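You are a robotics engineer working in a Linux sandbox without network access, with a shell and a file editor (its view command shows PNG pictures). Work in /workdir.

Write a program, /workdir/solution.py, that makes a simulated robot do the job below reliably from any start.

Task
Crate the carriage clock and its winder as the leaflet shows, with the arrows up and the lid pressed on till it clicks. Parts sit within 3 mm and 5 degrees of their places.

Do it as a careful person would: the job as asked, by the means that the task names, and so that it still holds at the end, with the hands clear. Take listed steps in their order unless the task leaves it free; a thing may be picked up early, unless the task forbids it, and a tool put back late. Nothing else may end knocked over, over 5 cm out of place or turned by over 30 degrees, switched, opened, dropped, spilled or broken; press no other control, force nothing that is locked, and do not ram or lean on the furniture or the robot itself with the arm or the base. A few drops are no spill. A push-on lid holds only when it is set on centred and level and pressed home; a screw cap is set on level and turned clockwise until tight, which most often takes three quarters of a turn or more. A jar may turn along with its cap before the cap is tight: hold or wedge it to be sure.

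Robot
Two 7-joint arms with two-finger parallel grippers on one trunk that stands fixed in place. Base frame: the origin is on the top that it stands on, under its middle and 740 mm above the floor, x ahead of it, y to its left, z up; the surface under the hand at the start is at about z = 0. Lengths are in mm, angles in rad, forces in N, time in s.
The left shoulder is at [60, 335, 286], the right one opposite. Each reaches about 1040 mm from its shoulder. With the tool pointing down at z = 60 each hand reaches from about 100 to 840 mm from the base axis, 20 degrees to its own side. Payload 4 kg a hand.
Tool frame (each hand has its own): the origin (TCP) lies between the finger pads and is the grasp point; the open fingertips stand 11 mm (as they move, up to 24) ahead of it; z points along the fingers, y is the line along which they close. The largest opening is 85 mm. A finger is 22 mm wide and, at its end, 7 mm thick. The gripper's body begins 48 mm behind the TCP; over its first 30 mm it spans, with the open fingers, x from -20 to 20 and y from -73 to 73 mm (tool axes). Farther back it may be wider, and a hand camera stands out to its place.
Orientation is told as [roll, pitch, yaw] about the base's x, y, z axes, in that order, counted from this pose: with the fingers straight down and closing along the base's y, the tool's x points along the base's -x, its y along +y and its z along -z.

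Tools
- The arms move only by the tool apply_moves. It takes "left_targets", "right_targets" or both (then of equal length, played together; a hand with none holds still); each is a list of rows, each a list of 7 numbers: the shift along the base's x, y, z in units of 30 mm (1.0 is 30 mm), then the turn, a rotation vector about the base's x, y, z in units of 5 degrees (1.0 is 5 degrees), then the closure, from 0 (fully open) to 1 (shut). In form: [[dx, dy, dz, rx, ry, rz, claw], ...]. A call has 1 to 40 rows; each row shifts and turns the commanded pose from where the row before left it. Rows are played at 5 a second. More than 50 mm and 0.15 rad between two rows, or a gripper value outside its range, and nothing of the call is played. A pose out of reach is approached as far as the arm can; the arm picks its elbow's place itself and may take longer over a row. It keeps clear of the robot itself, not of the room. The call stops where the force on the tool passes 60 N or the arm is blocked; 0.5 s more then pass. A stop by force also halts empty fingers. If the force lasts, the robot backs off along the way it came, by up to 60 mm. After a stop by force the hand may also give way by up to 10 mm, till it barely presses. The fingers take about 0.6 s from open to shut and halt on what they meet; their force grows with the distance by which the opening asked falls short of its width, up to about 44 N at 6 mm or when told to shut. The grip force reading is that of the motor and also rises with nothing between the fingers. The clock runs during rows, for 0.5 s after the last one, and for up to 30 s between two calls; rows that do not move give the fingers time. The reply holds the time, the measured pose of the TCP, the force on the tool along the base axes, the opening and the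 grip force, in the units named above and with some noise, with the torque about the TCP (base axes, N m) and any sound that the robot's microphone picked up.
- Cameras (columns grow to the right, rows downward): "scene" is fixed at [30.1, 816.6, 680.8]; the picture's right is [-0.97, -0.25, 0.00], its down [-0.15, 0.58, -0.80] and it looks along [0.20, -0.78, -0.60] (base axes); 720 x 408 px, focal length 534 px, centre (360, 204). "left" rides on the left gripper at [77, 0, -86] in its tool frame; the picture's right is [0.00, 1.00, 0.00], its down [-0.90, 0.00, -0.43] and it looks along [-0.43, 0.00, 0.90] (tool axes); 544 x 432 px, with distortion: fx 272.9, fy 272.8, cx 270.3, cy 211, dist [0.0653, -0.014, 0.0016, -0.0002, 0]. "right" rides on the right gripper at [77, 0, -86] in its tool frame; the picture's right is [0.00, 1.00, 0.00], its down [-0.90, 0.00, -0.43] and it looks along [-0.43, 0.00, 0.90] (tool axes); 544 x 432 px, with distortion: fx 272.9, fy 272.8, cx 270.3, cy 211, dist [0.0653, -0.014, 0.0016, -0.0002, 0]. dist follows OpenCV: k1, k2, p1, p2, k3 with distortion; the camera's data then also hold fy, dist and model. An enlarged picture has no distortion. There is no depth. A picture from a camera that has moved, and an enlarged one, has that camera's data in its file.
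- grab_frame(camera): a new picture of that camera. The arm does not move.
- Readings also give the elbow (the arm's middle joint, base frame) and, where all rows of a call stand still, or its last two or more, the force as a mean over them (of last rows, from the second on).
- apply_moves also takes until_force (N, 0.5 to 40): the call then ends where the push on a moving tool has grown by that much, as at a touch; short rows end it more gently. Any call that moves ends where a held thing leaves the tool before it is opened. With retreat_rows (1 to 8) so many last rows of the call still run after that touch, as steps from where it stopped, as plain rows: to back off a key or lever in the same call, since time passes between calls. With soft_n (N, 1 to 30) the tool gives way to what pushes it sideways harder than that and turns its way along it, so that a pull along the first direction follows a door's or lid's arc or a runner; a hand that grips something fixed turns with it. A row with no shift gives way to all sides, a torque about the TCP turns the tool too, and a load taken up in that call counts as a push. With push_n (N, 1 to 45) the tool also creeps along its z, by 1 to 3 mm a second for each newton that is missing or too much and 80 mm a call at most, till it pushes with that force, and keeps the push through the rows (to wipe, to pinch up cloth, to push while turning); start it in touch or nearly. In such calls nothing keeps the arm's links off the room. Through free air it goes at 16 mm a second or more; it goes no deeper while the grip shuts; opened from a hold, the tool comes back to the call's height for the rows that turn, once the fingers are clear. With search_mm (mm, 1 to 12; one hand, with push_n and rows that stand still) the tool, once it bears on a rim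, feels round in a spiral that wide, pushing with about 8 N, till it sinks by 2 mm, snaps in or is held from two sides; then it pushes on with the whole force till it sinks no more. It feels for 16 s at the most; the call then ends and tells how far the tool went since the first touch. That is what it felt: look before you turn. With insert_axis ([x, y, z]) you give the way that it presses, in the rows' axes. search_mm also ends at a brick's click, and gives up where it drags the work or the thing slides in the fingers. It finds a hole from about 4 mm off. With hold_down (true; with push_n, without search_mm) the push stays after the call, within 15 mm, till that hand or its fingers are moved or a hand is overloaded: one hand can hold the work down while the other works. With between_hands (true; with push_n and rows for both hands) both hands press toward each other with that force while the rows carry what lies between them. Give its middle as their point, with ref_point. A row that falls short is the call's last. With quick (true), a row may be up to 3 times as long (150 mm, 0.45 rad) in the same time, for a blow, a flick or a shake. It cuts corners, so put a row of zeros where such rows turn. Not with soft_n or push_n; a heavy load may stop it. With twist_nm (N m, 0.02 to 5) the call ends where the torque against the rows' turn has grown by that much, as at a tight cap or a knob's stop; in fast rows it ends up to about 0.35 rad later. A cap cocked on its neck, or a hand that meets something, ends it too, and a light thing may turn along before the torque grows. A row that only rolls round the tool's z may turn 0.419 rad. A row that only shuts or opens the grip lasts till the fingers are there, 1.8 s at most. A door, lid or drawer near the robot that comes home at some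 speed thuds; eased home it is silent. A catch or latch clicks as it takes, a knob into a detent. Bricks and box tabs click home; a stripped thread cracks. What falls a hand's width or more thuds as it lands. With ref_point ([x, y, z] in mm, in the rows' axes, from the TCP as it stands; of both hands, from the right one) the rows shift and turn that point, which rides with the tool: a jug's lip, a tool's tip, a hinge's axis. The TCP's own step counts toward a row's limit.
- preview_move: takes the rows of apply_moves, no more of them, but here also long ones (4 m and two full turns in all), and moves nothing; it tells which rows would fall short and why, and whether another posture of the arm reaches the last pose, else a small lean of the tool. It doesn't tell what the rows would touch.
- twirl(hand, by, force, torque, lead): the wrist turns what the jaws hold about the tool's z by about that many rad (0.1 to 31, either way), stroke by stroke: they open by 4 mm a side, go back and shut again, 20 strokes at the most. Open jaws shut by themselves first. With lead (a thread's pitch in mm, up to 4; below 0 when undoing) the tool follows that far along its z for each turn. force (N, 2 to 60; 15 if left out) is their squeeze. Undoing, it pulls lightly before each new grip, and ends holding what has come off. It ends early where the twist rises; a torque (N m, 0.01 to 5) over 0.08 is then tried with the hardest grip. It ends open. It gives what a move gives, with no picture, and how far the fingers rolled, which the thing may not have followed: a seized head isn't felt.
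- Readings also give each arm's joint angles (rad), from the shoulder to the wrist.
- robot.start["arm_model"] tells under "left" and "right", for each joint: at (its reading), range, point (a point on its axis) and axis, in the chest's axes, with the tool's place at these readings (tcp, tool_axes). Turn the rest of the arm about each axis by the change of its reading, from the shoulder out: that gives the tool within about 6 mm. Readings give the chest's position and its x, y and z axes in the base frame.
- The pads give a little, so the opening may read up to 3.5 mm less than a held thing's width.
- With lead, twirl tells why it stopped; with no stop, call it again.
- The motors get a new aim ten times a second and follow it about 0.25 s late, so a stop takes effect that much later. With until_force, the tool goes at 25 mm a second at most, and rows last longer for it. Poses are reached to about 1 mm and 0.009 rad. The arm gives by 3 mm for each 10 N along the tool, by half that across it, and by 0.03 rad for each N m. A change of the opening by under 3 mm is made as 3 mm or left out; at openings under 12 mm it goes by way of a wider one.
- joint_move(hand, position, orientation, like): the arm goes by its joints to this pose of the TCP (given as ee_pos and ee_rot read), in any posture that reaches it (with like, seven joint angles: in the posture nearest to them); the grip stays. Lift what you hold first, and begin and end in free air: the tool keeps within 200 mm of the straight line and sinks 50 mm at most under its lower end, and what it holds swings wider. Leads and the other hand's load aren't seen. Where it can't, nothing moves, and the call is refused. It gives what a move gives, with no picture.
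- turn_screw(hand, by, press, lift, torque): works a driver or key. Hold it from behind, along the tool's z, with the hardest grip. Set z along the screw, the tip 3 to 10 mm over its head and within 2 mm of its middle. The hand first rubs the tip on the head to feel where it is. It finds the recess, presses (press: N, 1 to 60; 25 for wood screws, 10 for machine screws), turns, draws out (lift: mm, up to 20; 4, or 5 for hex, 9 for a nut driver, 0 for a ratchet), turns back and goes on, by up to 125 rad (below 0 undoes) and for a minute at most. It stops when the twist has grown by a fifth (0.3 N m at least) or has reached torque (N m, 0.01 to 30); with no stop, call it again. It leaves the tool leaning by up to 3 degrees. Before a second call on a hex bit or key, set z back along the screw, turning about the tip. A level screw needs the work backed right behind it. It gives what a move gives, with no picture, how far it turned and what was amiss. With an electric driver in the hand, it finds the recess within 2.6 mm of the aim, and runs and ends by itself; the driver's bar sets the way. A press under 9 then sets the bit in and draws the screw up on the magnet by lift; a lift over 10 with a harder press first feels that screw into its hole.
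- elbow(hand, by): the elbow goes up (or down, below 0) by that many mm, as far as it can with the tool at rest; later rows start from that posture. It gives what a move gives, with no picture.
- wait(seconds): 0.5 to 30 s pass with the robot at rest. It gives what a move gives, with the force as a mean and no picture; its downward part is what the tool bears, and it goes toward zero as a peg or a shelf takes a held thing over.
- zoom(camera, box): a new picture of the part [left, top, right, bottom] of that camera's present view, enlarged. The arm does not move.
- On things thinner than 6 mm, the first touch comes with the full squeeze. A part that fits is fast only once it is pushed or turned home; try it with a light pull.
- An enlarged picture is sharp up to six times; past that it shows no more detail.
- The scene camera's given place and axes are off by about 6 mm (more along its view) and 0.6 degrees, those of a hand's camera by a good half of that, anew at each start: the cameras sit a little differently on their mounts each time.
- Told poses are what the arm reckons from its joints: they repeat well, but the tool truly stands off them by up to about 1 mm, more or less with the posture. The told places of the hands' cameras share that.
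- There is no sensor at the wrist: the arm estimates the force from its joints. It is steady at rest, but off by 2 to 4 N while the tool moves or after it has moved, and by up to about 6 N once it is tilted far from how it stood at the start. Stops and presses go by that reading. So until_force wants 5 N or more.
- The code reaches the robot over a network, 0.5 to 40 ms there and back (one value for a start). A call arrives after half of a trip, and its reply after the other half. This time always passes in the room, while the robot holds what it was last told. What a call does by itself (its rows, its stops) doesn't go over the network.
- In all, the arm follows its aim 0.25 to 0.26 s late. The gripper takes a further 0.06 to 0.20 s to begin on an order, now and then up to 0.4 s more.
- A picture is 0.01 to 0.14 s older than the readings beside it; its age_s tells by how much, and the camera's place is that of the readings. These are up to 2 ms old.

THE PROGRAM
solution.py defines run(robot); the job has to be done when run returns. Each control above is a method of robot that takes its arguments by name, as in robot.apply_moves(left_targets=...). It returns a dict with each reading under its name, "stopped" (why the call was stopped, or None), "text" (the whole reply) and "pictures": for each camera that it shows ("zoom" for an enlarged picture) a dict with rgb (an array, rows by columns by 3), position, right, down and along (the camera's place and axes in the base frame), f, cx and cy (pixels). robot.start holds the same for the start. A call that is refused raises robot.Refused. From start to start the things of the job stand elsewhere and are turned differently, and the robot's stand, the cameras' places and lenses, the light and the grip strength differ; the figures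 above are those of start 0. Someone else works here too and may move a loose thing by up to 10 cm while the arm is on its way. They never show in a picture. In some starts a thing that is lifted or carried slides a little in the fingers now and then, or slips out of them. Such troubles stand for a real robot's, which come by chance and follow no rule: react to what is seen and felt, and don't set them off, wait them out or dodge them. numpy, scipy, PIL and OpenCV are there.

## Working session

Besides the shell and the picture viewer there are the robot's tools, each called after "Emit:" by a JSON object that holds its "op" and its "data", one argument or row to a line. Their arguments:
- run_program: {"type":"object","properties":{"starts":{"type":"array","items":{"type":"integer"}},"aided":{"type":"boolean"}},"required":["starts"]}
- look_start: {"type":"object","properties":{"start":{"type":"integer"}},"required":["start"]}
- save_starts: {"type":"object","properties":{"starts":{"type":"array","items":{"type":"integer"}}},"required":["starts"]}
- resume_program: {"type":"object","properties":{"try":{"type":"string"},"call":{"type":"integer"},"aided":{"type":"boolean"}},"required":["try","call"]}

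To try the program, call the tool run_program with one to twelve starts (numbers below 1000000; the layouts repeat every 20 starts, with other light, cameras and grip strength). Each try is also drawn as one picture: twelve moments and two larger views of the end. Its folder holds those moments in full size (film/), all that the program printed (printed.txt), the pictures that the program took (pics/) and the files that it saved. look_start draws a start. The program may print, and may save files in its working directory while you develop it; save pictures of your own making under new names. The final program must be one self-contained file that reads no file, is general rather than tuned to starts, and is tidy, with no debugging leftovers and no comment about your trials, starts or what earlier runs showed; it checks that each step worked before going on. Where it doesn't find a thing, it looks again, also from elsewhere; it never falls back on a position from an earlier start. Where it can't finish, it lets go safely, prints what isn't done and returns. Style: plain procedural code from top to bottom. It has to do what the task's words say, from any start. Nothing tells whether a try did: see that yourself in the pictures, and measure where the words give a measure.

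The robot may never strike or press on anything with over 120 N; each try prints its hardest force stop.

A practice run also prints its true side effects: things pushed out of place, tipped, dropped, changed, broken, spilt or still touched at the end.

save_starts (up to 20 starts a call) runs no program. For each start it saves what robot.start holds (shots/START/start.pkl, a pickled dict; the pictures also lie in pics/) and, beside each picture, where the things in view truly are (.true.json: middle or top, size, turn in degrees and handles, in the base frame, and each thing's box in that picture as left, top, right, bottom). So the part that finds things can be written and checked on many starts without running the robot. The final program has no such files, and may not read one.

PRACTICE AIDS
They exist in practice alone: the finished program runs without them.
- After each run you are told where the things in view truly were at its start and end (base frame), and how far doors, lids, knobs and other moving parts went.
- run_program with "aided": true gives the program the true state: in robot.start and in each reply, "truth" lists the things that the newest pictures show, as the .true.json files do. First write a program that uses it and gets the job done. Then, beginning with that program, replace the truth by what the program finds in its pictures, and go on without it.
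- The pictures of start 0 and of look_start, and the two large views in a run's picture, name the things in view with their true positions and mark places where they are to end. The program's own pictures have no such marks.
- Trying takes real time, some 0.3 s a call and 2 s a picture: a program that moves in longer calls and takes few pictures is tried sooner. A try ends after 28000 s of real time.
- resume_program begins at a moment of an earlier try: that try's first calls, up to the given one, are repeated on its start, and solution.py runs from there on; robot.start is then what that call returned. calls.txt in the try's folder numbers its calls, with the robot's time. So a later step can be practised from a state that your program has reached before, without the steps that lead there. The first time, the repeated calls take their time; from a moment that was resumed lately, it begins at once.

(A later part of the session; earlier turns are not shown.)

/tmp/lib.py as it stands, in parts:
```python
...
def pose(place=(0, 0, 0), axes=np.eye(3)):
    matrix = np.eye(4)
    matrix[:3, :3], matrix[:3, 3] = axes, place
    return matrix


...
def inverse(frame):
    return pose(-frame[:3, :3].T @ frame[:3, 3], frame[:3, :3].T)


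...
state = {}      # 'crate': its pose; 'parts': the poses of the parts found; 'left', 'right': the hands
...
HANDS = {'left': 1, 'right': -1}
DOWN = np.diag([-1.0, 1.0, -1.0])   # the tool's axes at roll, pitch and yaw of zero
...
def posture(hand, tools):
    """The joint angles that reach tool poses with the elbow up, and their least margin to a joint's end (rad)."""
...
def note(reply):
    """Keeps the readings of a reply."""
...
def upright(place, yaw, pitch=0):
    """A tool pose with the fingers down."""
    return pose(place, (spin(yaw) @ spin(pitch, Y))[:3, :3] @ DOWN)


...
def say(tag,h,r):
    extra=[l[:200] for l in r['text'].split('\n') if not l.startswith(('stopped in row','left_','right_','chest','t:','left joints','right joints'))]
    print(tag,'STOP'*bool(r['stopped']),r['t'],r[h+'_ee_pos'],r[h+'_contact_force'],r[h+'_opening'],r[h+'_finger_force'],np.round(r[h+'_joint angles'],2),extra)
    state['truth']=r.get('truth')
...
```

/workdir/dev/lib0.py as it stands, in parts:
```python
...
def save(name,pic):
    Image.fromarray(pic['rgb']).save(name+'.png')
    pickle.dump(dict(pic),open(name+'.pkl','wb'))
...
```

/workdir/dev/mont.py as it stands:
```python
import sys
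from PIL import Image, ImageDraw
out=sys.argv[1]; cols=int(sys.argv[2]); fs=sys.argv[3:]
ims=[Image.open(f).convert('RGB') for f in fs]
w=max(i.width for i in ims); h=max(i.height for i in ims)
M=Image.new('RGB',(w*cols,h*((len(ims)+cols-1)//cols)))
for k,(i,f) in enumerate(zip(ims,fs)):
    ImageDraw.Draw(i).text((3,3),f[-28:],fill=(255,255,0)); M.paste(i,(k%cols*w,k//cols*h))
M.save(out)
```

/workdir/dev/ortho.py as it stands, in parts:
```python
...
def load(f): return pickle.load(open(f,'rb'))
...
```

Emit:
{"op": "resume_program", "data": {
  "try": "009_start2",
  "call": 83,
  "aided": true
}}

```text
start 2: the program ran to its end; ended at 184 s after 8 calls; force stops 1, the hardest at 60 N; side effects: none; picture: runs/011_start2/film.png
truly, at the start (base frame, mm): foam bed middle [346.0, 306.0, 29.0], turned 126.0 degrees; carriage clock middle [485.0, 382.0, 50.0], turned -100.0 degrees; clock winder middle [250.0, 425.0, 43.0], turned -90.0 degrees; foam cap middle [197.0, 155.0, 26.0], turned 99.0 degrees; corner post middle [435.0, 250.0, 78.0], turned -90.0 degrees; corner post middle [435.0, 315.0, 78.0], turned -90.0 degrees; corner post middle [435.0, 380.0, 78.0], turned -90.0 degrees; corner post middle [435.0, 445.0, 78.0], turned -90.0 degrees; long panel middle [450.0, -130.0, 61.0], turned -90.0 degrees; short panel middle [450.0, -275.0, 61.0], turned -90.0 degrees; long panel middle [395.0, -130.0, 61.0], turned -90.0 degrees; short panel middle [395.0, -275.0, 61.0], turned -90.0 degrees; crate lid middle [239.0, -223.0, 31.0], turned -135.0 degrees; crate leaflet middle [615.0, 80.0, 133.0], turned -90.0 degrees; crate base middle [335.0, 80.0, 37.0], turned -90.0 degrees; crate job board middle [335.0, 80.0, 15.0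], turned -90.0 degrees
truly, at the end (base frame, mm): foam bed middle [336.0, 79.0, 69.0], turned -90.0 degrees; carriage clock middle [529.0, 325.0, 27.0], turned -101.0 degrees; clock winder middle [335.0, 32.0, 89.0], turned -90.0 degrees; foam cap middle [227.0, 154.0, 26.0], turned 99.0 degrees; corner post middle [435.0, 250.0, 78.0], turned -90.0 degrees; corner post middle [426.0, 306.0, 79.0], turned -90.0 degrees; corner post middle [435.0, 380.0, 78.0], turned -90.0 degrees; corner post middle [435.0, 445.0, 78.0], turned -90.0 degrees; long panel middle [450.0, -130.0, 61.0], turned -90.0 degrees; short panel middle [450.0, -275.0, 61.0], turned -90.0 degrees; long panel middle [395.0, -130.0, 61.0], turned -90.0 degrees; short panel middle [395.0, -275.0, 61.0], turned -90.0 degrees; mailer leaflet middle [589.0, -420.0, 813.0], turned -90.0 degrees; crate leaflet middle [615.0, 79.0, 133.0], turned -90.0 degrees; crate base middle [335.0, 80.0, 37.0], turned -90.0 degrees; crate job board middle [335.0, 80.0, 15.0], turned -90.0 degrees
jm  163.3 [299.5, -100.3, 299.9] [0.9, 0.4, 1.4] 68.2 0.1 [ 0.77  0.08  0.    1.8   0.    1.26 -2.33] ['the right forearm leant on something, up to 11 N', 'stops so far: 1, the hardest at 60 N']
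(array([[ 0.        , -0.51586641, -0.        ,  1.92210274, -0.        ,
         1.12449108,  3.14159265]]), array([-0.09159265]))
jm  179.4 [340.0, -329.4, 449.7] [0.5, -0.2, 2.4] 68.2 0.2 [ 0.17 -0.52  0.06  1.92  0.1   1.13  3.01] ['stops so far: 1, the hardest at 60 N']
(array([[ 0.        , -0.44769226, -0.        ,  1.44032352, -0.        ,
         1.4508297 ,  3.14159265]]), array([-0.09159265]))
jm  181.4 [340.1, -329.3, 599.3] [0.9, -2.4, 1.1] 68.2 0.0 [ 0.16 -0.45  0.04  1.44  0.09  1.46  3.06] ['stops so far: 1, the hardest at 60 N']
(array([[ 0.        , -0.30679697, -0.        ,  0.94892621, -0.        ,
         1.71406525,  3.14159265]]), array([-0.09159265]))
jm  183.5 [340.4, -329.9, 720.4] [-0.1, -0.3, 0.1] 68.2 0.1 [ 0.19 -0.3   0.05  0.94  0.11  1.72  3.07] ['stops so far: 1, the hardest at 60 N']
(array([[ 0.        ,  0.0810474 ,  0.        ,  0.        , -0.        ,
         2.27514709,  3.14159265]]), array([-0.25]))
it found no way there; nothing moved
```

```bash
cd /workdir; python3 dev/mont.py /tmp/m1.png 3 runs/011_start2/s?.png; python3 - <<'E'
import pickle,numpy as np
for k in range(3):
    q=pickle.load(open(f'/workdir/runs/011_start2/s{k}.pkl','rb')); print({a:b for a,b in q.items() if a!='rgb'})
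E
```

```text
{'position': array([ 227.2, -329. ,  476.3]), 'right': array([0.0064, 1.    , 0.0057]), 'down': array([ 0.4923, -0.0081,  0.8704]), 'along': array([ 0.8704, -0.0028, -0.4923]), 'f': 272.9, 'cx': 270.3, 'cy': 211.0, 'fy': 272.8, 'dist': array([ 0.0653, -0.014 ,  0.0016, -0.0002,  0.    ]), 'model': 'radial', 'age_s': 0.033}
{'position': array([ 225.3, -329.6,  616.3]), 'right': array([-0.0019,  1.    , -0.0015]), 'down': array([0.4179, 0.0022, 0.9085]), 'along': array([ 0.9085,  0.001 , -0.418 ]), 'f': 272.9, 'cx': 270.3, 'cy': 211.0, 'fy': 272.8, 'dist': array([ 0.0653, -0.014 ,  0.0016, -0.0002,  0.    ]), 'model': 'radial', 'age_s': 0.019}
{'position': array([ 225. , -330.1,  727.2]), 'right': array([-6.e-04,  1.e+00, -9.e-04]), 'down': array([0.3373, 0.0011, 0.9414]), 'along': array([ 9.414e-01,  3.000e-04, -3.373e-01]), 'f': 272.9, 'cx': 270.3, 'cy': 211.0, 'fy': 272.8, 'dist': array([ 0.0653, -0.014 ,  0.0016, -0.0002,  0.    ]), 'model': 'radial', 'age_s': 0.035}
```

View /tmp/m1.png

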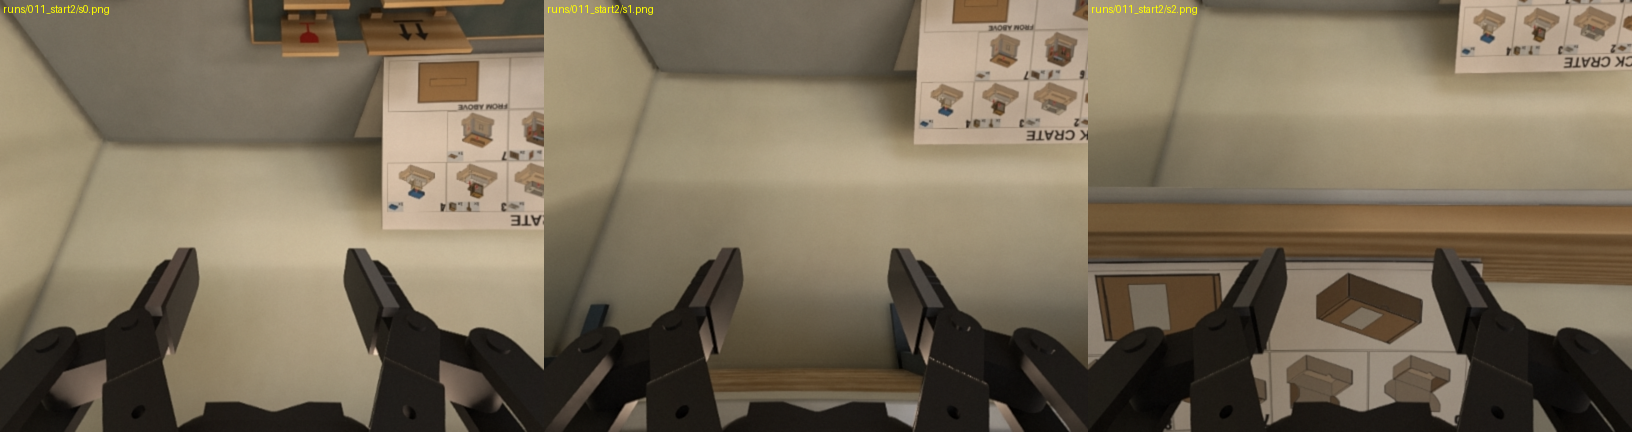

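```bash
cd /workdir; cat /tmp/lib.py > solution.py; cat >> solution.py <<'E'
def jm(robot,hand,T):
    r=note(robot.joint_move(hand=hand,position=T[:3,3].tolist(),like=posture(hand,T[None])[0][0].tolist(),orientation=Rotation.from_matrix(T[:3,:3]@DOWN).as_euler('xyz').tolist())); say('jm',hand,r); state[hand]['aim']=T
def run(robot):
    state.update(left=dict(load=None,closure=0.),right=dict(load=None,closure=0.)); note(robot.start)
    s=np.sign(state['left']['joints'][6]); print(state['left']['joints'])
    k=0
    for p,yaw,pitch in (((300,300,350),20*s,-20),((330,300,560),20*s,-55),((330,300,640),20*s,-55),((330,300,760),20*s,-55)):
        T=upright(p,yaw,pitch); 
        if np.sign(posture('left',T[None])[0][0,6])!=s: T=upright(p,-yaw,pitch)
        try: jm(robot,'left',T)
        except robot.Refused as e: print(e); continue
        q=robot.grab_frame(camera='left')['pictures']['left']; Image.fromarray(q['rgb']).save(f's{k}.png'); pickle.dump(q,open(f's{k}.pkl','wb')); k+=1
E
```

```text
(no output)
```

Emit:
{"op": "run_program", "data": {
  "starts": [17,15,0],
  "aided": true
}}

```text
start 17: the program ran to its end; ended at 10 s after 8 calls; force stops 0; side effects: none; picture: runs/012_start17/film.png
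truly, at the start (base frame, mm): foam bed middle [340.0, 290.0, 29.0], turned -90.0 degrees; carriage clock middle [385.0, 484.0, 50.0], turned -97.0 degrees; clock winder middle [250.0, 425.0, 43.0], turned -90.0 degrees; foam cap middle [175.0, 257.0, 24.0], turned -180.0 degrees; corner post middle [435.0, 250.0, 78.0], turned -90.0 degrees; corner post middle [435.0, 315.0, 78.0], turned -90.0 degrees; corner post middle [435.0, 380.0, 78.0], turned -90.0 degrees; corner post middle [435.0, 445.0, 78.0], turned -90.0 degrees; long panel middle [450.0, -130.0, 61.0], turned -90.0 degrees; short panel middle [450.0, -275.0, 61.0], turned -90.0 degrees; long panel middle [395.0, -130.0, 61.0], turned -90.0 degrees; short panel middle [395.0, -275.0, 61.0], turned -90.0 degrees; crate lid middle [279.0, -300.0, 31.0], turned -104.0 degrees; crate leaflet middle [616.0, 60.0, 133.0], turned -90.0 degrees; crate base middle [335.0, 80.0, 37.0], turned -90.0 degrees; crate job board middle [335.0, 80.0, 15.0], turned -90.0 degrees
truly, at the end (base frame, mm): foam bed middle [340.0, 290.0, 29.0], turned -90.0 degrees; carriage clock middle [385.0, 484.0, 50.0], turned -97.0 degrees; clock winder middle [250.0, 425.0, 43.0], turned -90.0 degrees; foam cap middle [175.0, 257.0, 24.0], turned -180.0 degrees; corner post middle [435.0, 250.0, 78.0], turned -90.0 degrees; corner post middle [435.0, 315.0, 78.0], turned -90.0 degrees; corner post middle [435.0, 380.0, 78.0], turned -90.0 degrees; corner post middle [435.0, 445.0, 78.0], turned -90.0 degrees; long panel middle [450.0, -130.0, 61.0], turned -90.0 degrees; short panel middle [450.0, -275.0, 61.0], turned -90.0 degrees; long panel middle [395.0, -130.0, 61.0], turned -90.0 degrees; short panel middle [395.0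, -275.0, 61.0], turned -90.0 degrees; crate lid middle [279.0, -300.0, 31.0], turned -104.0 degrees; crate leaflet middle [616.0, 60.0, 133.0], turned -90.0 degrees; crate base middle [335.0, 80.0, 37.0], turned -90.0 degrees; crate job board middle [335.0, 80.0, 15.0], turned -90.0 degrees
[-0.628  0.466 -1.037  1.71   0.424  1.213  2.623]
jm  3.5 [299.8, 300.0, 349.9] [0.4, -0.5, 0.2] 85.1 0.1 [ 0.46 -0.38  0.02  2.06  0.27  1.22  2.29] []
jm  6.4 [329.8, 299.6, 559.9] [0.1, -0.4, 1.9] 85.1 0.1 [ 1.26 -0.46 -0.02  1.79  0.97  1.74  1.74] []
jm  8.0 [329.8, 299.8, 639.9] [-0.2, -0.4, 1.1] 85.1 0.0 [ 1.23 -0.39 -0.03  1.49  1.01  1.86  1.95] []
jm  10.3 [329.6, 299.6, 759.2] [0.4, 0.0, 1.3] 85.1 0.1 [ 1.17 -0.2  -0.06  0.9   1.14  2.04  2.33] []

start 15: the program ran to its end; ended at 7 s after 8 calls; force stops 0; side effects: none; picture: runs/012_start15/film.png
truly, at the start (base frame, mm): foam bed middle [340.0, -110.0, 29.0], turned -90.0 degrees; carriage clock middle [305.0, 4.0, 50.0], turned 21.0 degrees; clock winder middle [250.0, 25.0, 43.0], turned -90.0 degrees; foam cap middle [142.0, -122.0, 19.0], turned 175.0 degrees; corner post middle [435.0, -150.0, 78.0], turned -90.0 degrees; corner post middle [435.0, -85.0, 78.0], turned -90.0 degrees; corner post middle [435.0, -20.0, 78.0], turned -90.0 degrees; corner post middle [435.0, 45.0, 78.0], turned -90.0 degrees; long panel middle [450.0, -530.0, 61.0], turned -90.0 degrees; short panel middle [450.0, -675.0, 61.0], turned -90.0 degrees; long panel middle [395.0, -530.0, 61.0], turned -90.0 degrees; short panel middle [395.0, -675.0, 61.0], turned -90.0 degrees; crate lid middle [195.0, -577.0, 31.0], turned 75.0 degrees; crate leaflet middle [606.0, -300.0, 133.0], turned -89.0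 degrees; orange t-shirt middle [321.0, -921.0, 32.0], its own corners (two of the hem, then the upper outer ends) [[236.0, -935.0, 2.0], [313.0, -917.0, 1.0], [369.0, -1019.0, 1.0], [264.0, -847.0, 1.0]], the middle of its top edge [411.0, -949.0, 2.0], 20% lying open; crate base middle [335.0, -320.0, 37.0], turned -90.0 degrees
truly, at the end (base frame, mm): foam bed middle [340.0, -110.0, 29.0], turned -90.0 degrees; carriage clock middle [305.0, 4.0, 50.0], turned 21.0 degrees; clock winder middle [250.0, 25.0, 43.0], turned -90.0 degrees; foam cap middle [142.0, -122.0, 19.0], turned 175.0 degrees; corner post middle [435.0, -150.0, 78.0], turned -90.0 degrees; corner post middle [435.0, -85.0, 78.0], turned -90.0 degrees; corner post middle [435.0, -20.0, 78.0], turned -90.0 degrees; corner post middle [435.0, 45.0, 78.0], turned -90.0 degrees; long panel middle [450.0, -530.0, 61.0], turned -90.0 degrees; short panel middle [450.0, -675.0, 61.0], turned -90.0 degrees; long panel middle [395.0, -530.0, 61.0], turned -90.0 degrees; short panel middle [395.0, -675.0, 61.0], turned -90.0 degrees; crate lid middle [195.0, -577.0, 31.0], turned 75.0 degrees; towel middle [322.0, 336.0, 21.0], its own corners [[286.0, 309.0, 3.0], [372.0, 231.0, 3.0], [351.0, 492.0, 5.0], [188.0, 337.0, 4.0]], 30% lying open; orange t-shirt middle [321.0, -921.0, 32.0], its own corners (two of the hem, then the upper outer ends) [[236.0, -935.0, 2.0], [313.0, -917.0, 1.0], [369.0, -1019.0, 1.0], [264.0, -847.0, 1.0]], the middle of its top edge [411.0, -949.0, 2.0], 20% lying open; crate base middle [335.0, -320.0, 37.0], turned -90.0 degrees
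[ 0.794  0.73   0.461  0.878 -0.302  1.588  2.698]
jm STOP 2.7 [496.5, 83.0, 265.5] [-0.2, -0.2, 0.7] 85.2 0.0 [ 0.7   0.56  0.31  1.24 -0.14  1.44  2.58] ['the left forearm leant on something, up to 59 N', 'hardest press of base, trunk or arm so far: 58 N', 'stops so far: 1', 'stopped (left hand): the arm was blocked (forearm on something outside); the commanded pose is now the measured one']
jm STOP 4.3 [466.1, 96.3, 281.8] [-2.1, 0.7, -0.2] 85.2 0.0 [ 0.75  0.5   0.29  1.3  -0.04  1.48  2.51] ['the left forearm leant on something, up to 51 N', 'hardest press of base, trunk or arm so far: 58 N', 'stops so far: 2', 'stopped (left hand): the arm was blocked; the commanded pose is now the measured one']
jm STOP 5.6 [458.8, 100.9, 287.7] [-0.3, 1.0, -0.3] 85.2 0.0 [ 0.76  0.48  0.29  1.32 -0.02  1.49  2.5 ] ['the left forearm leant on something, up to 49 N', 'hardest press of base, trunk or arm so far: 58 N', 'stops so far: 3', 'stopped (left hand): the arm was blocked (forearm on something outside); the commanded pose is now the measured one']
jm STOP 6.9 [458.1, 103.7, 290.3] [-0.3, 1.2, -0.7] 85.2 0.1 [0.77 0.48 0.29 1.31 0.   1.5  2.49] ['the left forearm leant on something, up to 34 N', 'hardest press of base, trunk or arm so far: 58 N', 'stops so far: 4', 'stopped (left hand): the arm was blocked; the commanded pose is now the measured one']

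start 0: the program ran to its end; ended at 9 s after 8 calls; force stops 0; side effects: none; picture: runs/012_start0/film.png
truly, at the start (base frame, mm): foam bed middle [290.0, 240.0, 29.0], turned -90.0 degrees; carriage clock middle [430.0, 413.0, 50.0], turned 91.0 degrees; clock winder middle [200.0, 375.0, 43.0], turned -90.0 degrees; foam cap middle [152.0, 8.0, 26.0], turned 36.0 degrees; corner post middle [385.0, 200.0, 78.0], turned -90.0 degrees; corner post middle [385.0, 265.0, 78.0], turned -90.0 degrees; corner post middle [385.0, 330.0, 78.0], turned -90.0 degrees; corner post middle [385.0, 395.0, 78.0], turned -90.0 degrees; long panel middle [400.0, -180.0, 61.0], turned -90.0 degrees; short panel middle [400.0, -325.0, 61.0], turned -90.0 degrees; long panel middle [345.0, -180.0, 61.0], turned -90.0 degrees; short panel middle [345.0, -325.0, 61.0], turned -90.0 degrees; crate lid middle [225.0, -333.0, 31.0], turned -139.0 degrees; crate base middle [285.0, 30.0, 37.0], turned -90.0 degrees; crate job board middle [285.0, 30.0, 15.0], turned -90.0 degrees; crate leaflet middle [561.0, 32.0, 133.0], turned -92.0 degrees
truly, at the end (base frame, mm): foam bed middle [290.0, 240.0, 29.0], turned -90.0 degrees; carriage clock middle [430.0, 413.0, 50.0], turned 91.0 degrees; clock winder middle [200.0, 375.0, 43.0], turned -90.0 degrees; foam cap middle [152.0, 8.0, 26.0], turned 36.0 degrees; corner post middle [385.0, 200.0, 78.0], turned -90.0 degrees; corner post middle [385.0, 265.0, 78.0], turned -90.0 degrees; corner post middle [385.0, 330.0, 78.0], turned -90.0 degrees; corner post middle [385.0, 395.0, 78.0], turned -90.0 degrees; long panel middle [400.0, -180.0, 61.0], turned -90.0 degrees; short panel middle [400.0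, -325.0, 61.0], turned -90.0 degrees; long panel middle [345.0, -180.0, 61.0], turned -90.0 degrees; short panel middle [345.0, -325.0, 61.0], turned -90.0 degrees; crate lid middle [225.0, -333.0, 31.0], turned -139.0 degrees; crate base middle [285.0, 30.0, 37.0], turned -90.0 degrees; crate job board middle [285.0, 30.0, 15.0], turned -90.0 degrees; crate leaflet middle [561.0, 32.0, 133.0], turned -92.0 degrees
[-0.087  0.143 -0.682  1.946  0.101  1.086  2.505]
jm  2.5 [299.5, 300.3, 350.1] [1.2, -1.0, 0.6] 85.1 0.0 [ 0.46 -0.39  0.02  2.07  0.27  1.22  2.29] []
jm  5.4 [330.5, 300.1, 560.1] [3.4, -3.1, 0.0] 85.1 0.0 [ 1.25 -0.45 -0.01  1.78  0.97  1.74  1.74] []
jm  7.0 [329.4, 299.8, 638.8] [2.8, -4.9, -4.6] 85.1 0.9 [ 1.23 -0.39 -0.03  1.5   1.01  1.86  1.95] []
jm  9.3 [329.8, 300.2, 759.5] [3.2, -1.0, -0.5] 85.1 0.0 [ 1.17 -0.2  -0.06  0.91  1.14  2.04  2.33] []
```

```bash
cd /workdir; ls runs; python3 dev/mont.py /tmp/m1.png 3 runs/01[2-4]_*/s[123].png; ls -l --time-style=full-iso runs/01[2-4]_*/s0.png
```

```text
002_start17
003_start17
004_start17
005_start17
006_start2
007_start2
008_start2
009_start2
010_start2
011_start2
012_start0
012_start15
012_start17
-rw-r--r-- 1 agent agent 328168 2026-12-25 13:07:31.203068594 +0000 runs/012_start0/s0.png
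-rw-r--r-- 1 agent agent 342543 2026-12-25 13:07:30.203068558 +0000 runs/012_start15/s0.png
-rw-r--r-- 1 agent agent 300621 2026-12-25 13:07:30.615068573 +0000 runs/012_start17/s0.png
```

View /tmp/m1.png

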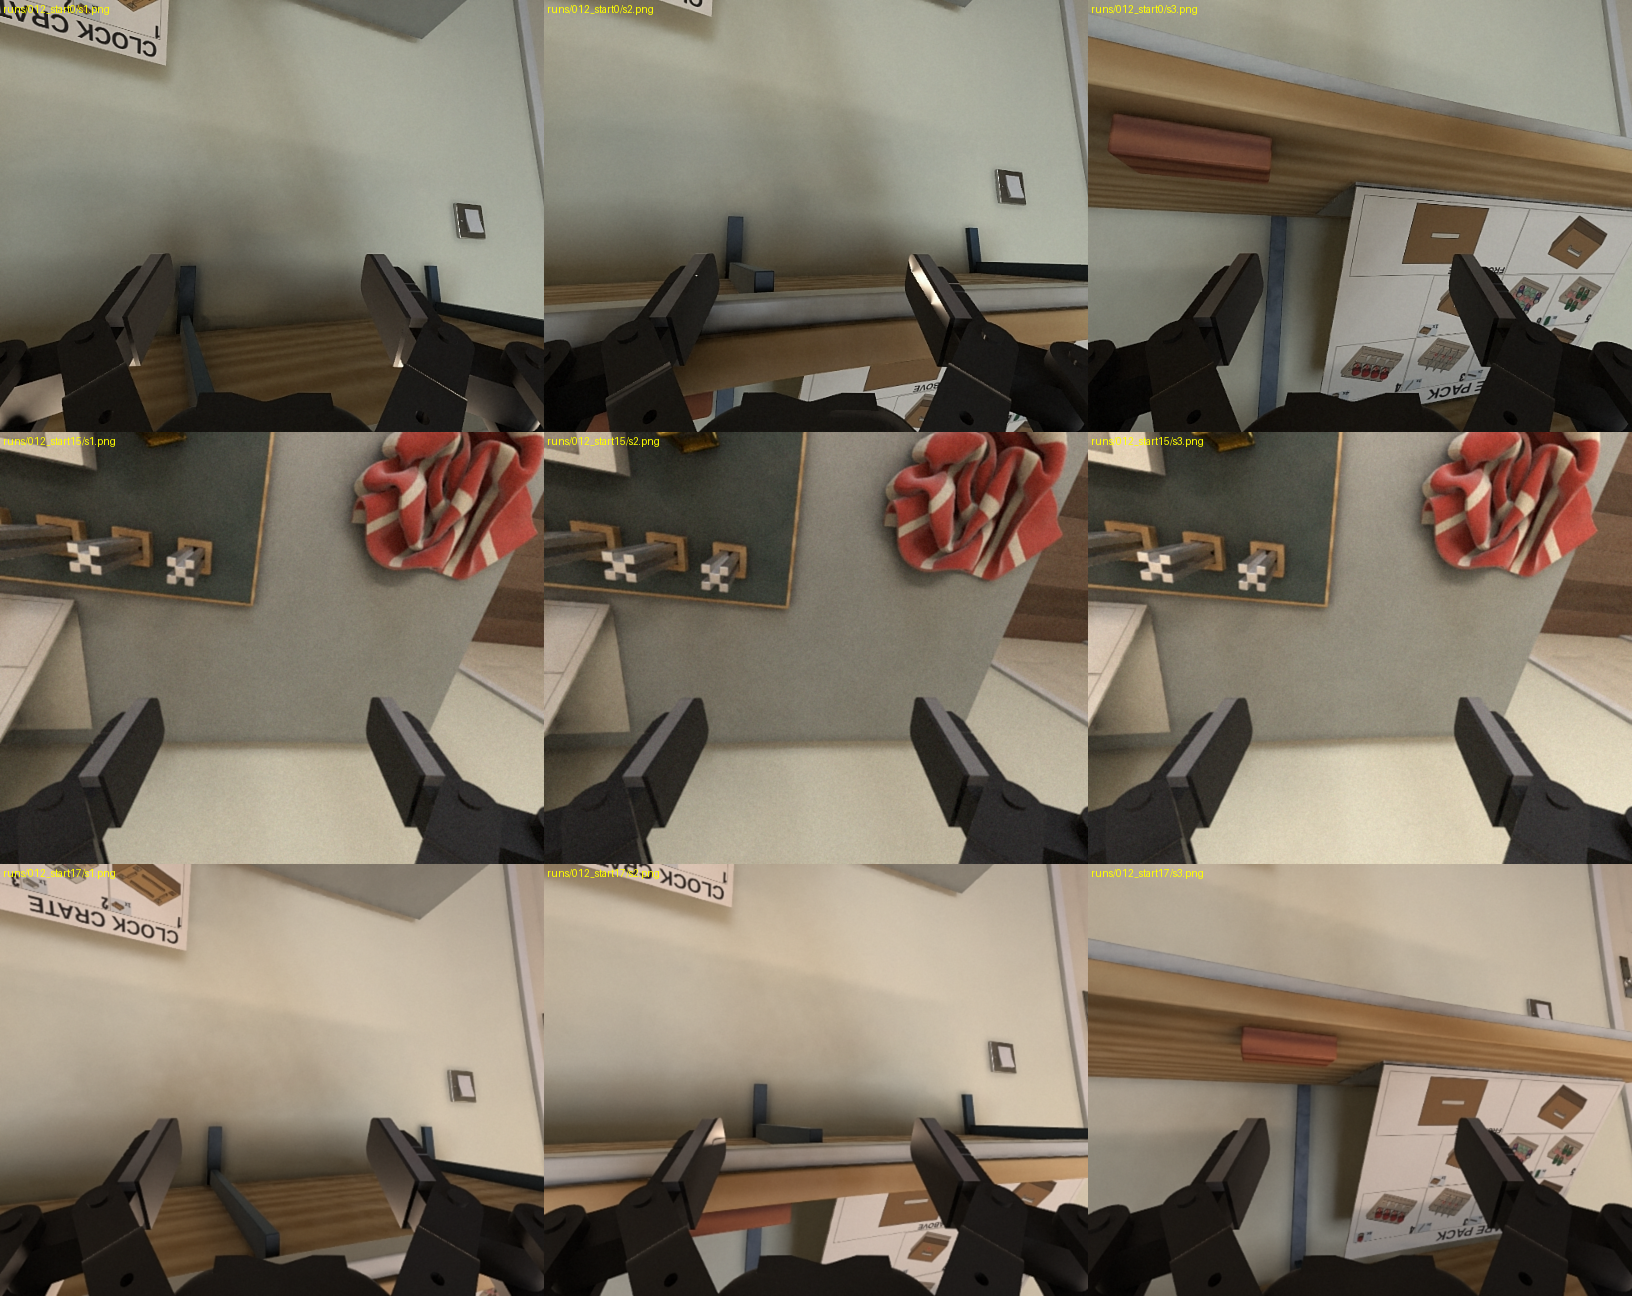

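```bash
cd /workdir; cat > /tmp/t3.py <<'E'
import pickle,numpy as np,cv2
np.set_printoptions(precision=0,suppress=True)
def ray(f,u,v):
    q=pickle.load(open(f,'rb')); K=np.array([[q['f'],0,q['cx']],[0,q['fy'],q['cy']],[0,0,1]])
    x,y=cv2.undistortPoints(np.array([[[u,v]]],float),K,q['dist'])[0,0]
    return q['position'],x*q['right']+y*q['down']+q['along']
def tri(obs,dims=(0,1,2)):
    A=0;b=0
    for f,u,v in obs:
        p,d=ray(f,u,v); p=p[list(dims)]; d=d[list(dims)]; d/=np.linalg.norm(d); M=np.eye(len(d))-np.outer(d,d); A=A+M; b=b+M@p
    return np.linalg.solve(A,b)
for s,cx,cy,L in ((0,285,30,{'lamp':((306,298),(262,78)),'low':((306,322),(262,95)),'top':((306,365),(262,125))}),(17,335,80,{'lamp':((306,1147-864),(262,983-864)),'low':((306,1164-864),(262,995-864)),'top':((306,1196-864),(262,1020-864))})):
    d=f'runs/012_start{s}/s%d.pkl'
    for k,(a,b) in L.items(): print(s,k,tri([(d%2,*a),(d%3,*b)],(0,2))-(cx,0))
d='runs/012_start17/s%d.pkl'
print('bracket tip',tri([(d%1,272,1234-864),(d%2,816-544,1130-864)])-(335,80,0),'wall foot',tri([(d%1,215,1128-864),(d%2,760-544,1085-864)])-(335,80,0), 'second',tri([(d%1,428,1128-864),(d%2,968-544,1095-864)])-(335,80,0))
d='runs/012_start0/s%d.pkl'
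print('wall foot',tri([(d%1,188,266),(d%2,736-544,217)])-(285,30,0))
for f,u,v in (('runs/011_start2/s1.pkl',598-544,305),('runs/011_start2/s1.pkl',895-544,305)):
    p,r=ray(f,u,v); print(p+r*(335+405-p[0])/r[0]-(335,80,0))
E
python3 /tmp/t3.py; python3 - <<'E'
import pickle,numpy as np,json
for s in range(20):
    r=pickle.load(open(f'/workdir/shots/{s}/start.pkl','rb')); T=json.load(open(f'/workdir/shots/{s}/pics/000_scene.true.json'))['things']
    for c in ('left','right'): T+=json.load(open(f'/workdir/shots/{s}/pics/000_{c}.true.json'))['things']
    b=[t['centre'] for t in T if t['name']=='crate base']
    print(s,b[0][:2] if b else None,*[(np.round(r[h+'_ee_pos']).tolist(),np.round(r[h+'_ee_rot'],1).tolist(),np.round(r[h+'_joint angles'],1)[[2,4,6]].tolist(),np.round(r[h+'_elbow']).tolist()) for h in ('left','right')])
E
```

```text
0 lamp [ 70. 647.]
0 low [ 69. 658.]
0 top [ 67. 677.]
17 lamp [ 68. 645.]
17 low [ 64. 656.]
17 top [ 62. 676.]
bracket tip [111. 263. 635.] wall foot [407. 259. 561.] second [401. 770. 560.]
wall foot [412. 261. 559.]
[ 405. -783.  559.]
[ 405. -266.  562.]
0 [285.0, 30.0] ([335.0, 171.0, 248.0], [0.0, 0.0, 0.0], [-0.7, 0.1, 2.5], [115.0, 342.0, 703.0]) ([332.0, -179.0, 297.0], [0.0, 0.0, 0.0], [2.1, -0.7, -2.6], [54.0, -32.0, 584.0])
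1 [335.0, -220.0] ([452.0, -85.0, 247.0], [0.0, 0.0, 0.0], [-0.0, 0.0, 2.3], [244.0, 144.0, 615.0]) ([203.0, -776.0, 296.0], [-0.0, 0.0, 0.0], [0.0, -0.0, -1.9], [105.0, -485.0, 674.0])
2 [335.0, 80.0] ([459.0, 292.0, 248.0], [0.0, -0.0, 0.0], [-1.0, 0.4, 2.7], [200.0, 433.0, 669.0]) ([455.0, -69.0, 248.0], [0.0, 0.0, 0.0], [-0.4, 0.2, 2.4], [243.0, -278.0, 661.0])
3 [335.0, 30.0] ([330.0, 180.0, 377.0], [0.0, 0.0, 0.0], [-0.0, -0.0, 2.6], [58.0, 337.0, 707.0]) ([358.0, -116.0, 299.0], [0.0, 0.0, -0.0], [-0.5, 0.1, 2.4], [137.0, -319.0, 699.0])
4 [335.0, 80.0] ([334.0, 707.0, 298.0], [0.0, 0.0, 0.0], [0.1, -0.1, -2.1], [161.0, 453.0, 675.0]) ([372.0, -57.0, 285.0], [0.0, 0.0, 0.0], [-0.2, 0.1, 2.4], [162.0, -271.0, 690.0])
5 [285.0, 30.0] ([346.0, 148.0, 247.0], [0.0, 0.0, 0.0], [-0.6, 0.1, 2.4], [137.0, 335.0, 700.0]) ([365.0, -93.0, 247.0], [0.0, 0.0, 0.0], [-0.3, 0.1, 2.4], [164.0, -294.0, 692.0])
6 [285.0, 130.0] ([436.0, 399.0, 247.0], [-0.0, 0.0, 0.0], [1.4, 0.9, 2.4], [215.0, 622.0, 546.0]) ([376.0, 6.0, 247.0], [-0.0, 0.0, -0.0], [-0.0, 0.0, 2.3], [182.0, -213.0, 671.0])
7 [335.0, -20.0] ([447.0, 105.0, 247.0], [0.0, 0.0, 0.0], [-0.6, 0.2, 2.4], [236.0, 310.0, 668.0]) ([336.0, -171.0, 378.0], [0.0, -0.0, -0.0], [-0.1, 0.0, 2.6], [66.0, -333.0, 707.0])
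8 [335.0, 80.0] ([499.0, 379.0, 248.0], [-0.0, 0.0, -0.0], [1.3, -0.6, -2.4], [263.0, 183.0, 624.0]) ([451.0, -89.0, 248.0], [0.0, -0.0, 0.0], [-0.4, 0.2, 2.4], [236.0, -291.0, 666.0])
9 [285.0, 130.0] ([227.0, 638.0, 349.0], [0.0, 0.0, 0.0], [0.1, -0.0, -2.1], [76.0, 365.0, 705.0]) ([376.0, 1.0, 280.0], [0.0, 0.0, 0.0], [0.2, -0.1, 2.4], [153.0, -203.0, 676.0])
10 [335.0, 180.0] ([163.0, 659.0, 356.0], [0.0, 0.0, 0.0], [-0.0, 0.0, -1.9], [64.0, 363.0, 705.0]) ([374.0, 46.0, 274.0], [0.0, 0.0, 0.0], [0.0, -0.0, 2.3], [182.0, -191.0, 664.0])
11 [335.0, 130.0] ([532.0, 418.0, 247.0], [0.0, 0.0, 0.0], [1.0, -0.5, -2.5], [279.0, 248.0, 636.0]) ([445.0, -116.0, 247.0], [0.0, 0.0, 0.0], [-0.6, 0.2, 2.4], [231.0, -316.0, 670.0])
12 [335.0, -20.0] ([442.0, 129.0, 248.0], [0.0, 0.0, 0.0], [-0.6, 0.2, 2.4], [222.0, 321.0, 674.0]) ([339.0, -162.0, 378.0], [0.0, 0.0, 0.0], [-0.3, 0.0, 2.6], [75.0, -332.0, 706.0])
13 [335.0, -20.0] ([441.0, 130.0, 248.0], [0.0, 0.0, 0.0], [-0.6, 0.2, 2.4], [221.0, 321.0, 674.0]) ([330.0, -180.0, 378.0], [0.0, -0.0, 0.0], [-0.0, 0.0, 2.6], [58.0, -337.0, 707.0])
14 [335.0, -20.0] ([503.0, 206.0, 248.0], [0.0, 0.0, 0.0], [-1.0, 0.5, 2.4], [283.0, 418.0, 632.0]) ([348.0, -142.0, 334.0], [0.0, 0.0, 0.0], [1.0, -0.1, 2.7], [74.0, -285.0, 704.0])
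15 [335.0, -320.0] ([543.0, -8.0, 292.0], [0.0, 0.0, 0.0], [0.5, -0.3, 2.7], [262.0, 133.0, 598.0]) ([410.0, -627.0, 279.0], [0.0, -0.0, 0.0], [0.2, -0.1, -2.4], [190.0, -420.0, 676.0])
16 [335.0, -20.0] ([445.0, 118.0, 247.0], [0.0, 0.0, 0.0], [-0.6, 0.3, 2.4], [232.0, 321.0, 670.0]) ([325.0, -190.0, 377.0], [0.0, 0.0, -0.0], [0.0, 0.0, 2.7], [50.0, -341.0, 706.0])
17 [335.0, 80.0] ([457.0, 294.0, 247.0], [-0.0, 0.0, 0.0], [-1.0, 0.4, 2.6], [204.0, 445.0, 664.0]) ([447.0, -110.0, 247.0], [0.0, 0.0, -0.0], [-0.6, 0.2, 2.4], [234.0, -314.0, 669.0])
18 [335.0, 180.0] ([437.0, 555.0, 247.0], [0.0, -0.0, 0.0], [0.5, -0.2, -2.4], [217.0, 363.0, 675.0]) ([376.0, 4.0, 247.0], [0.0, 0.0, 0.0], [0.0, -0.0, 2.3], [179.0, -212.0, 672.0])
19 [285.0, 30.0] ([380.0, 260.0, 248.0], [0.0, 0.0, 0.0], [-1.3, 0.4, 2.5], [155.0, 443.0, 680.0]) ([359.0, -113.0, 248.0], [0.0, 0.0, 0.0], [-0.4, 0.1, 2.4], [156.0, -309.0, 695.0])
```

```bash
cd /workdir; python3 - <<'E'
exec(open('/tmp/lib.py').read())
np.set_printoptions(precision=4,suppress=True,linewidth=160)
for n in ('post_3_hov','winder_hov','foam_bed_pre'):
    q=pickle.load(open(f'runs/009_start2/{n}.pkl','rb')); C=pose(q['position'],np.c_[q['right'],q['down'],q['along']])
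    print(q['f'],q['cx'],q['cy'],q['rgb'].shape,q.keys()); print(inverse(q['tool'])@C)
for s in (0,1,2,3):
    r=pickle.load(open(f'shots/{s}/start.pkl','rb')); state.update(left={},right={}); note(r)
    for h in HANDS:
        q=r['pictures'][h]; C=pose(q['position'],np.c_[q['right'],q['down'],q['along']]); M=inverse(state[h]['at'])@C
        print(s,h,q['f'],q['cx'],q['cy'],q['dist'],q['rgb'].shape,M[:3,3],M[:3,2])
E
ls runs/004_start17 runs/007_start2 | grep png | tr '\n' ' '
```

```text
524.1 276.0 204.9 (435, 544, 3) dict_keys(['position', 'right', 'down', 'along', 'f', 'cx', 'cy', 'age_s', 'rgb', 'tool', 'truth'])
[[ -0.0025  -0.9028  -0.4302  76.4266]
 [  1.      -0.0026  -0.0002  -0.0345]
 [ -0.0009  -0.4302   0.9028 -86.8543]
 [  0.       0.       0.       1.    ]]
1057.6 271.1 160.1 (435, 544, 3) dict_keys(['position', 'right', 'down', 'along', 'f', 'cx', 'cy', 'age_s', 'rgb', 'tool', 'truth'])
[[ -0.0017  -0.9026  -0.4304  76.4284]
 [  1.      -0.002    0.0003  -0.3197]
 [ -0.001   -0.4304   0.9026 -86.5452]
 [  0.       0.       0.       1.    ]]
606.3 272.5 201.6 (435, 544, 3) dict_keys(['position', 'right', 'down', 'along', 'f', 'cx', 'cy', 'age_s', 'rgb', 'tool', 'truth'])
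[[ -0.0019  -0.9027  -0.4302  76.5844]
 [  1.0001  -0.0018  -0.0008   0.1312]
 [ -0.0001  -0.4302   0.9027 -86.647 ]
 [  0.       0.       0.       1.    ]]
0 left 272.9 270.3 211.0 [ 0.0653 -0.014   0.0016 -0.0002  0.    ] (432, 544, 3) [ 76.8   0.1 -86.5] [-0.4295 -0.0014  0.9031]
0 right 272.9 270.3 211.0 [ 0.0653 -0.014   0.0016 -0.0002  0.    ] (432, 544, 3) [ 77.6   0.1 -85.9] [-0.4294 -0.002   0.9031]
1 left 272.9 270.3 211.0 [ 0.0653 -0.014   0.0016 -0.0002  0.    ] (432, 544, 3) [ 76.9994   0.354  -86.6   ] [-0.4296 -0.0001  0.903 ]
1 right 272.9 270.3 211.0 [ 0.0653 -0.014   0.0016 -0.0002  0.    ] (432, 544, 3) [ 77.2996   0.0826 -86.0003] [-0.4299  0.0006  0.9029]
2 left 272.9 270.3 211.0 [ 0.0653 -0.014   0.0016 -0.0002  0.    ] (432, 544, 3) [ 77.2271   0.0548 -86.5546] [-0.4299 -0.0017  0.903 ]
2 right 272.9 270.3 211.0 [ 0.0653 -0.014   0.0016 -0.0002  0.    ] (432, 544, 3) [ 77.4     -0.0139 -86.1001] [-0.4309 -0.0006  0.9024]
3 left 272.9 270.3 211.0 [ 0.0653 -0.014   0.0016 -0.0002  0.    ] (432, 544, 3) [ 76.4   0.2 -86.7] [-0.4298  0.0002  0.9029]
3 right 272.9 270.3 211.0 [ 0.0653 -0.014   0.0016 -0.0002  0.    ] (432, 544, 3) [ 76.9466   0.1468 -86.3929] [-0.4313  0.0003  0.9022]
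L0.png S0.png S1.png base0.png base0_0.png base0_1.png base0_2.png base0_3.png base1.png bed0.png bed1.png cap0.png clk0.png clk1.png clk2.png film.png lid0.png lid1.png post0.png post0b.png post1.png post1b.png post1c.png win0.png win1.png film.png foam_bed_done.png foam_bed_hov.png foam_bed_pre.png winder_pre.png 
```

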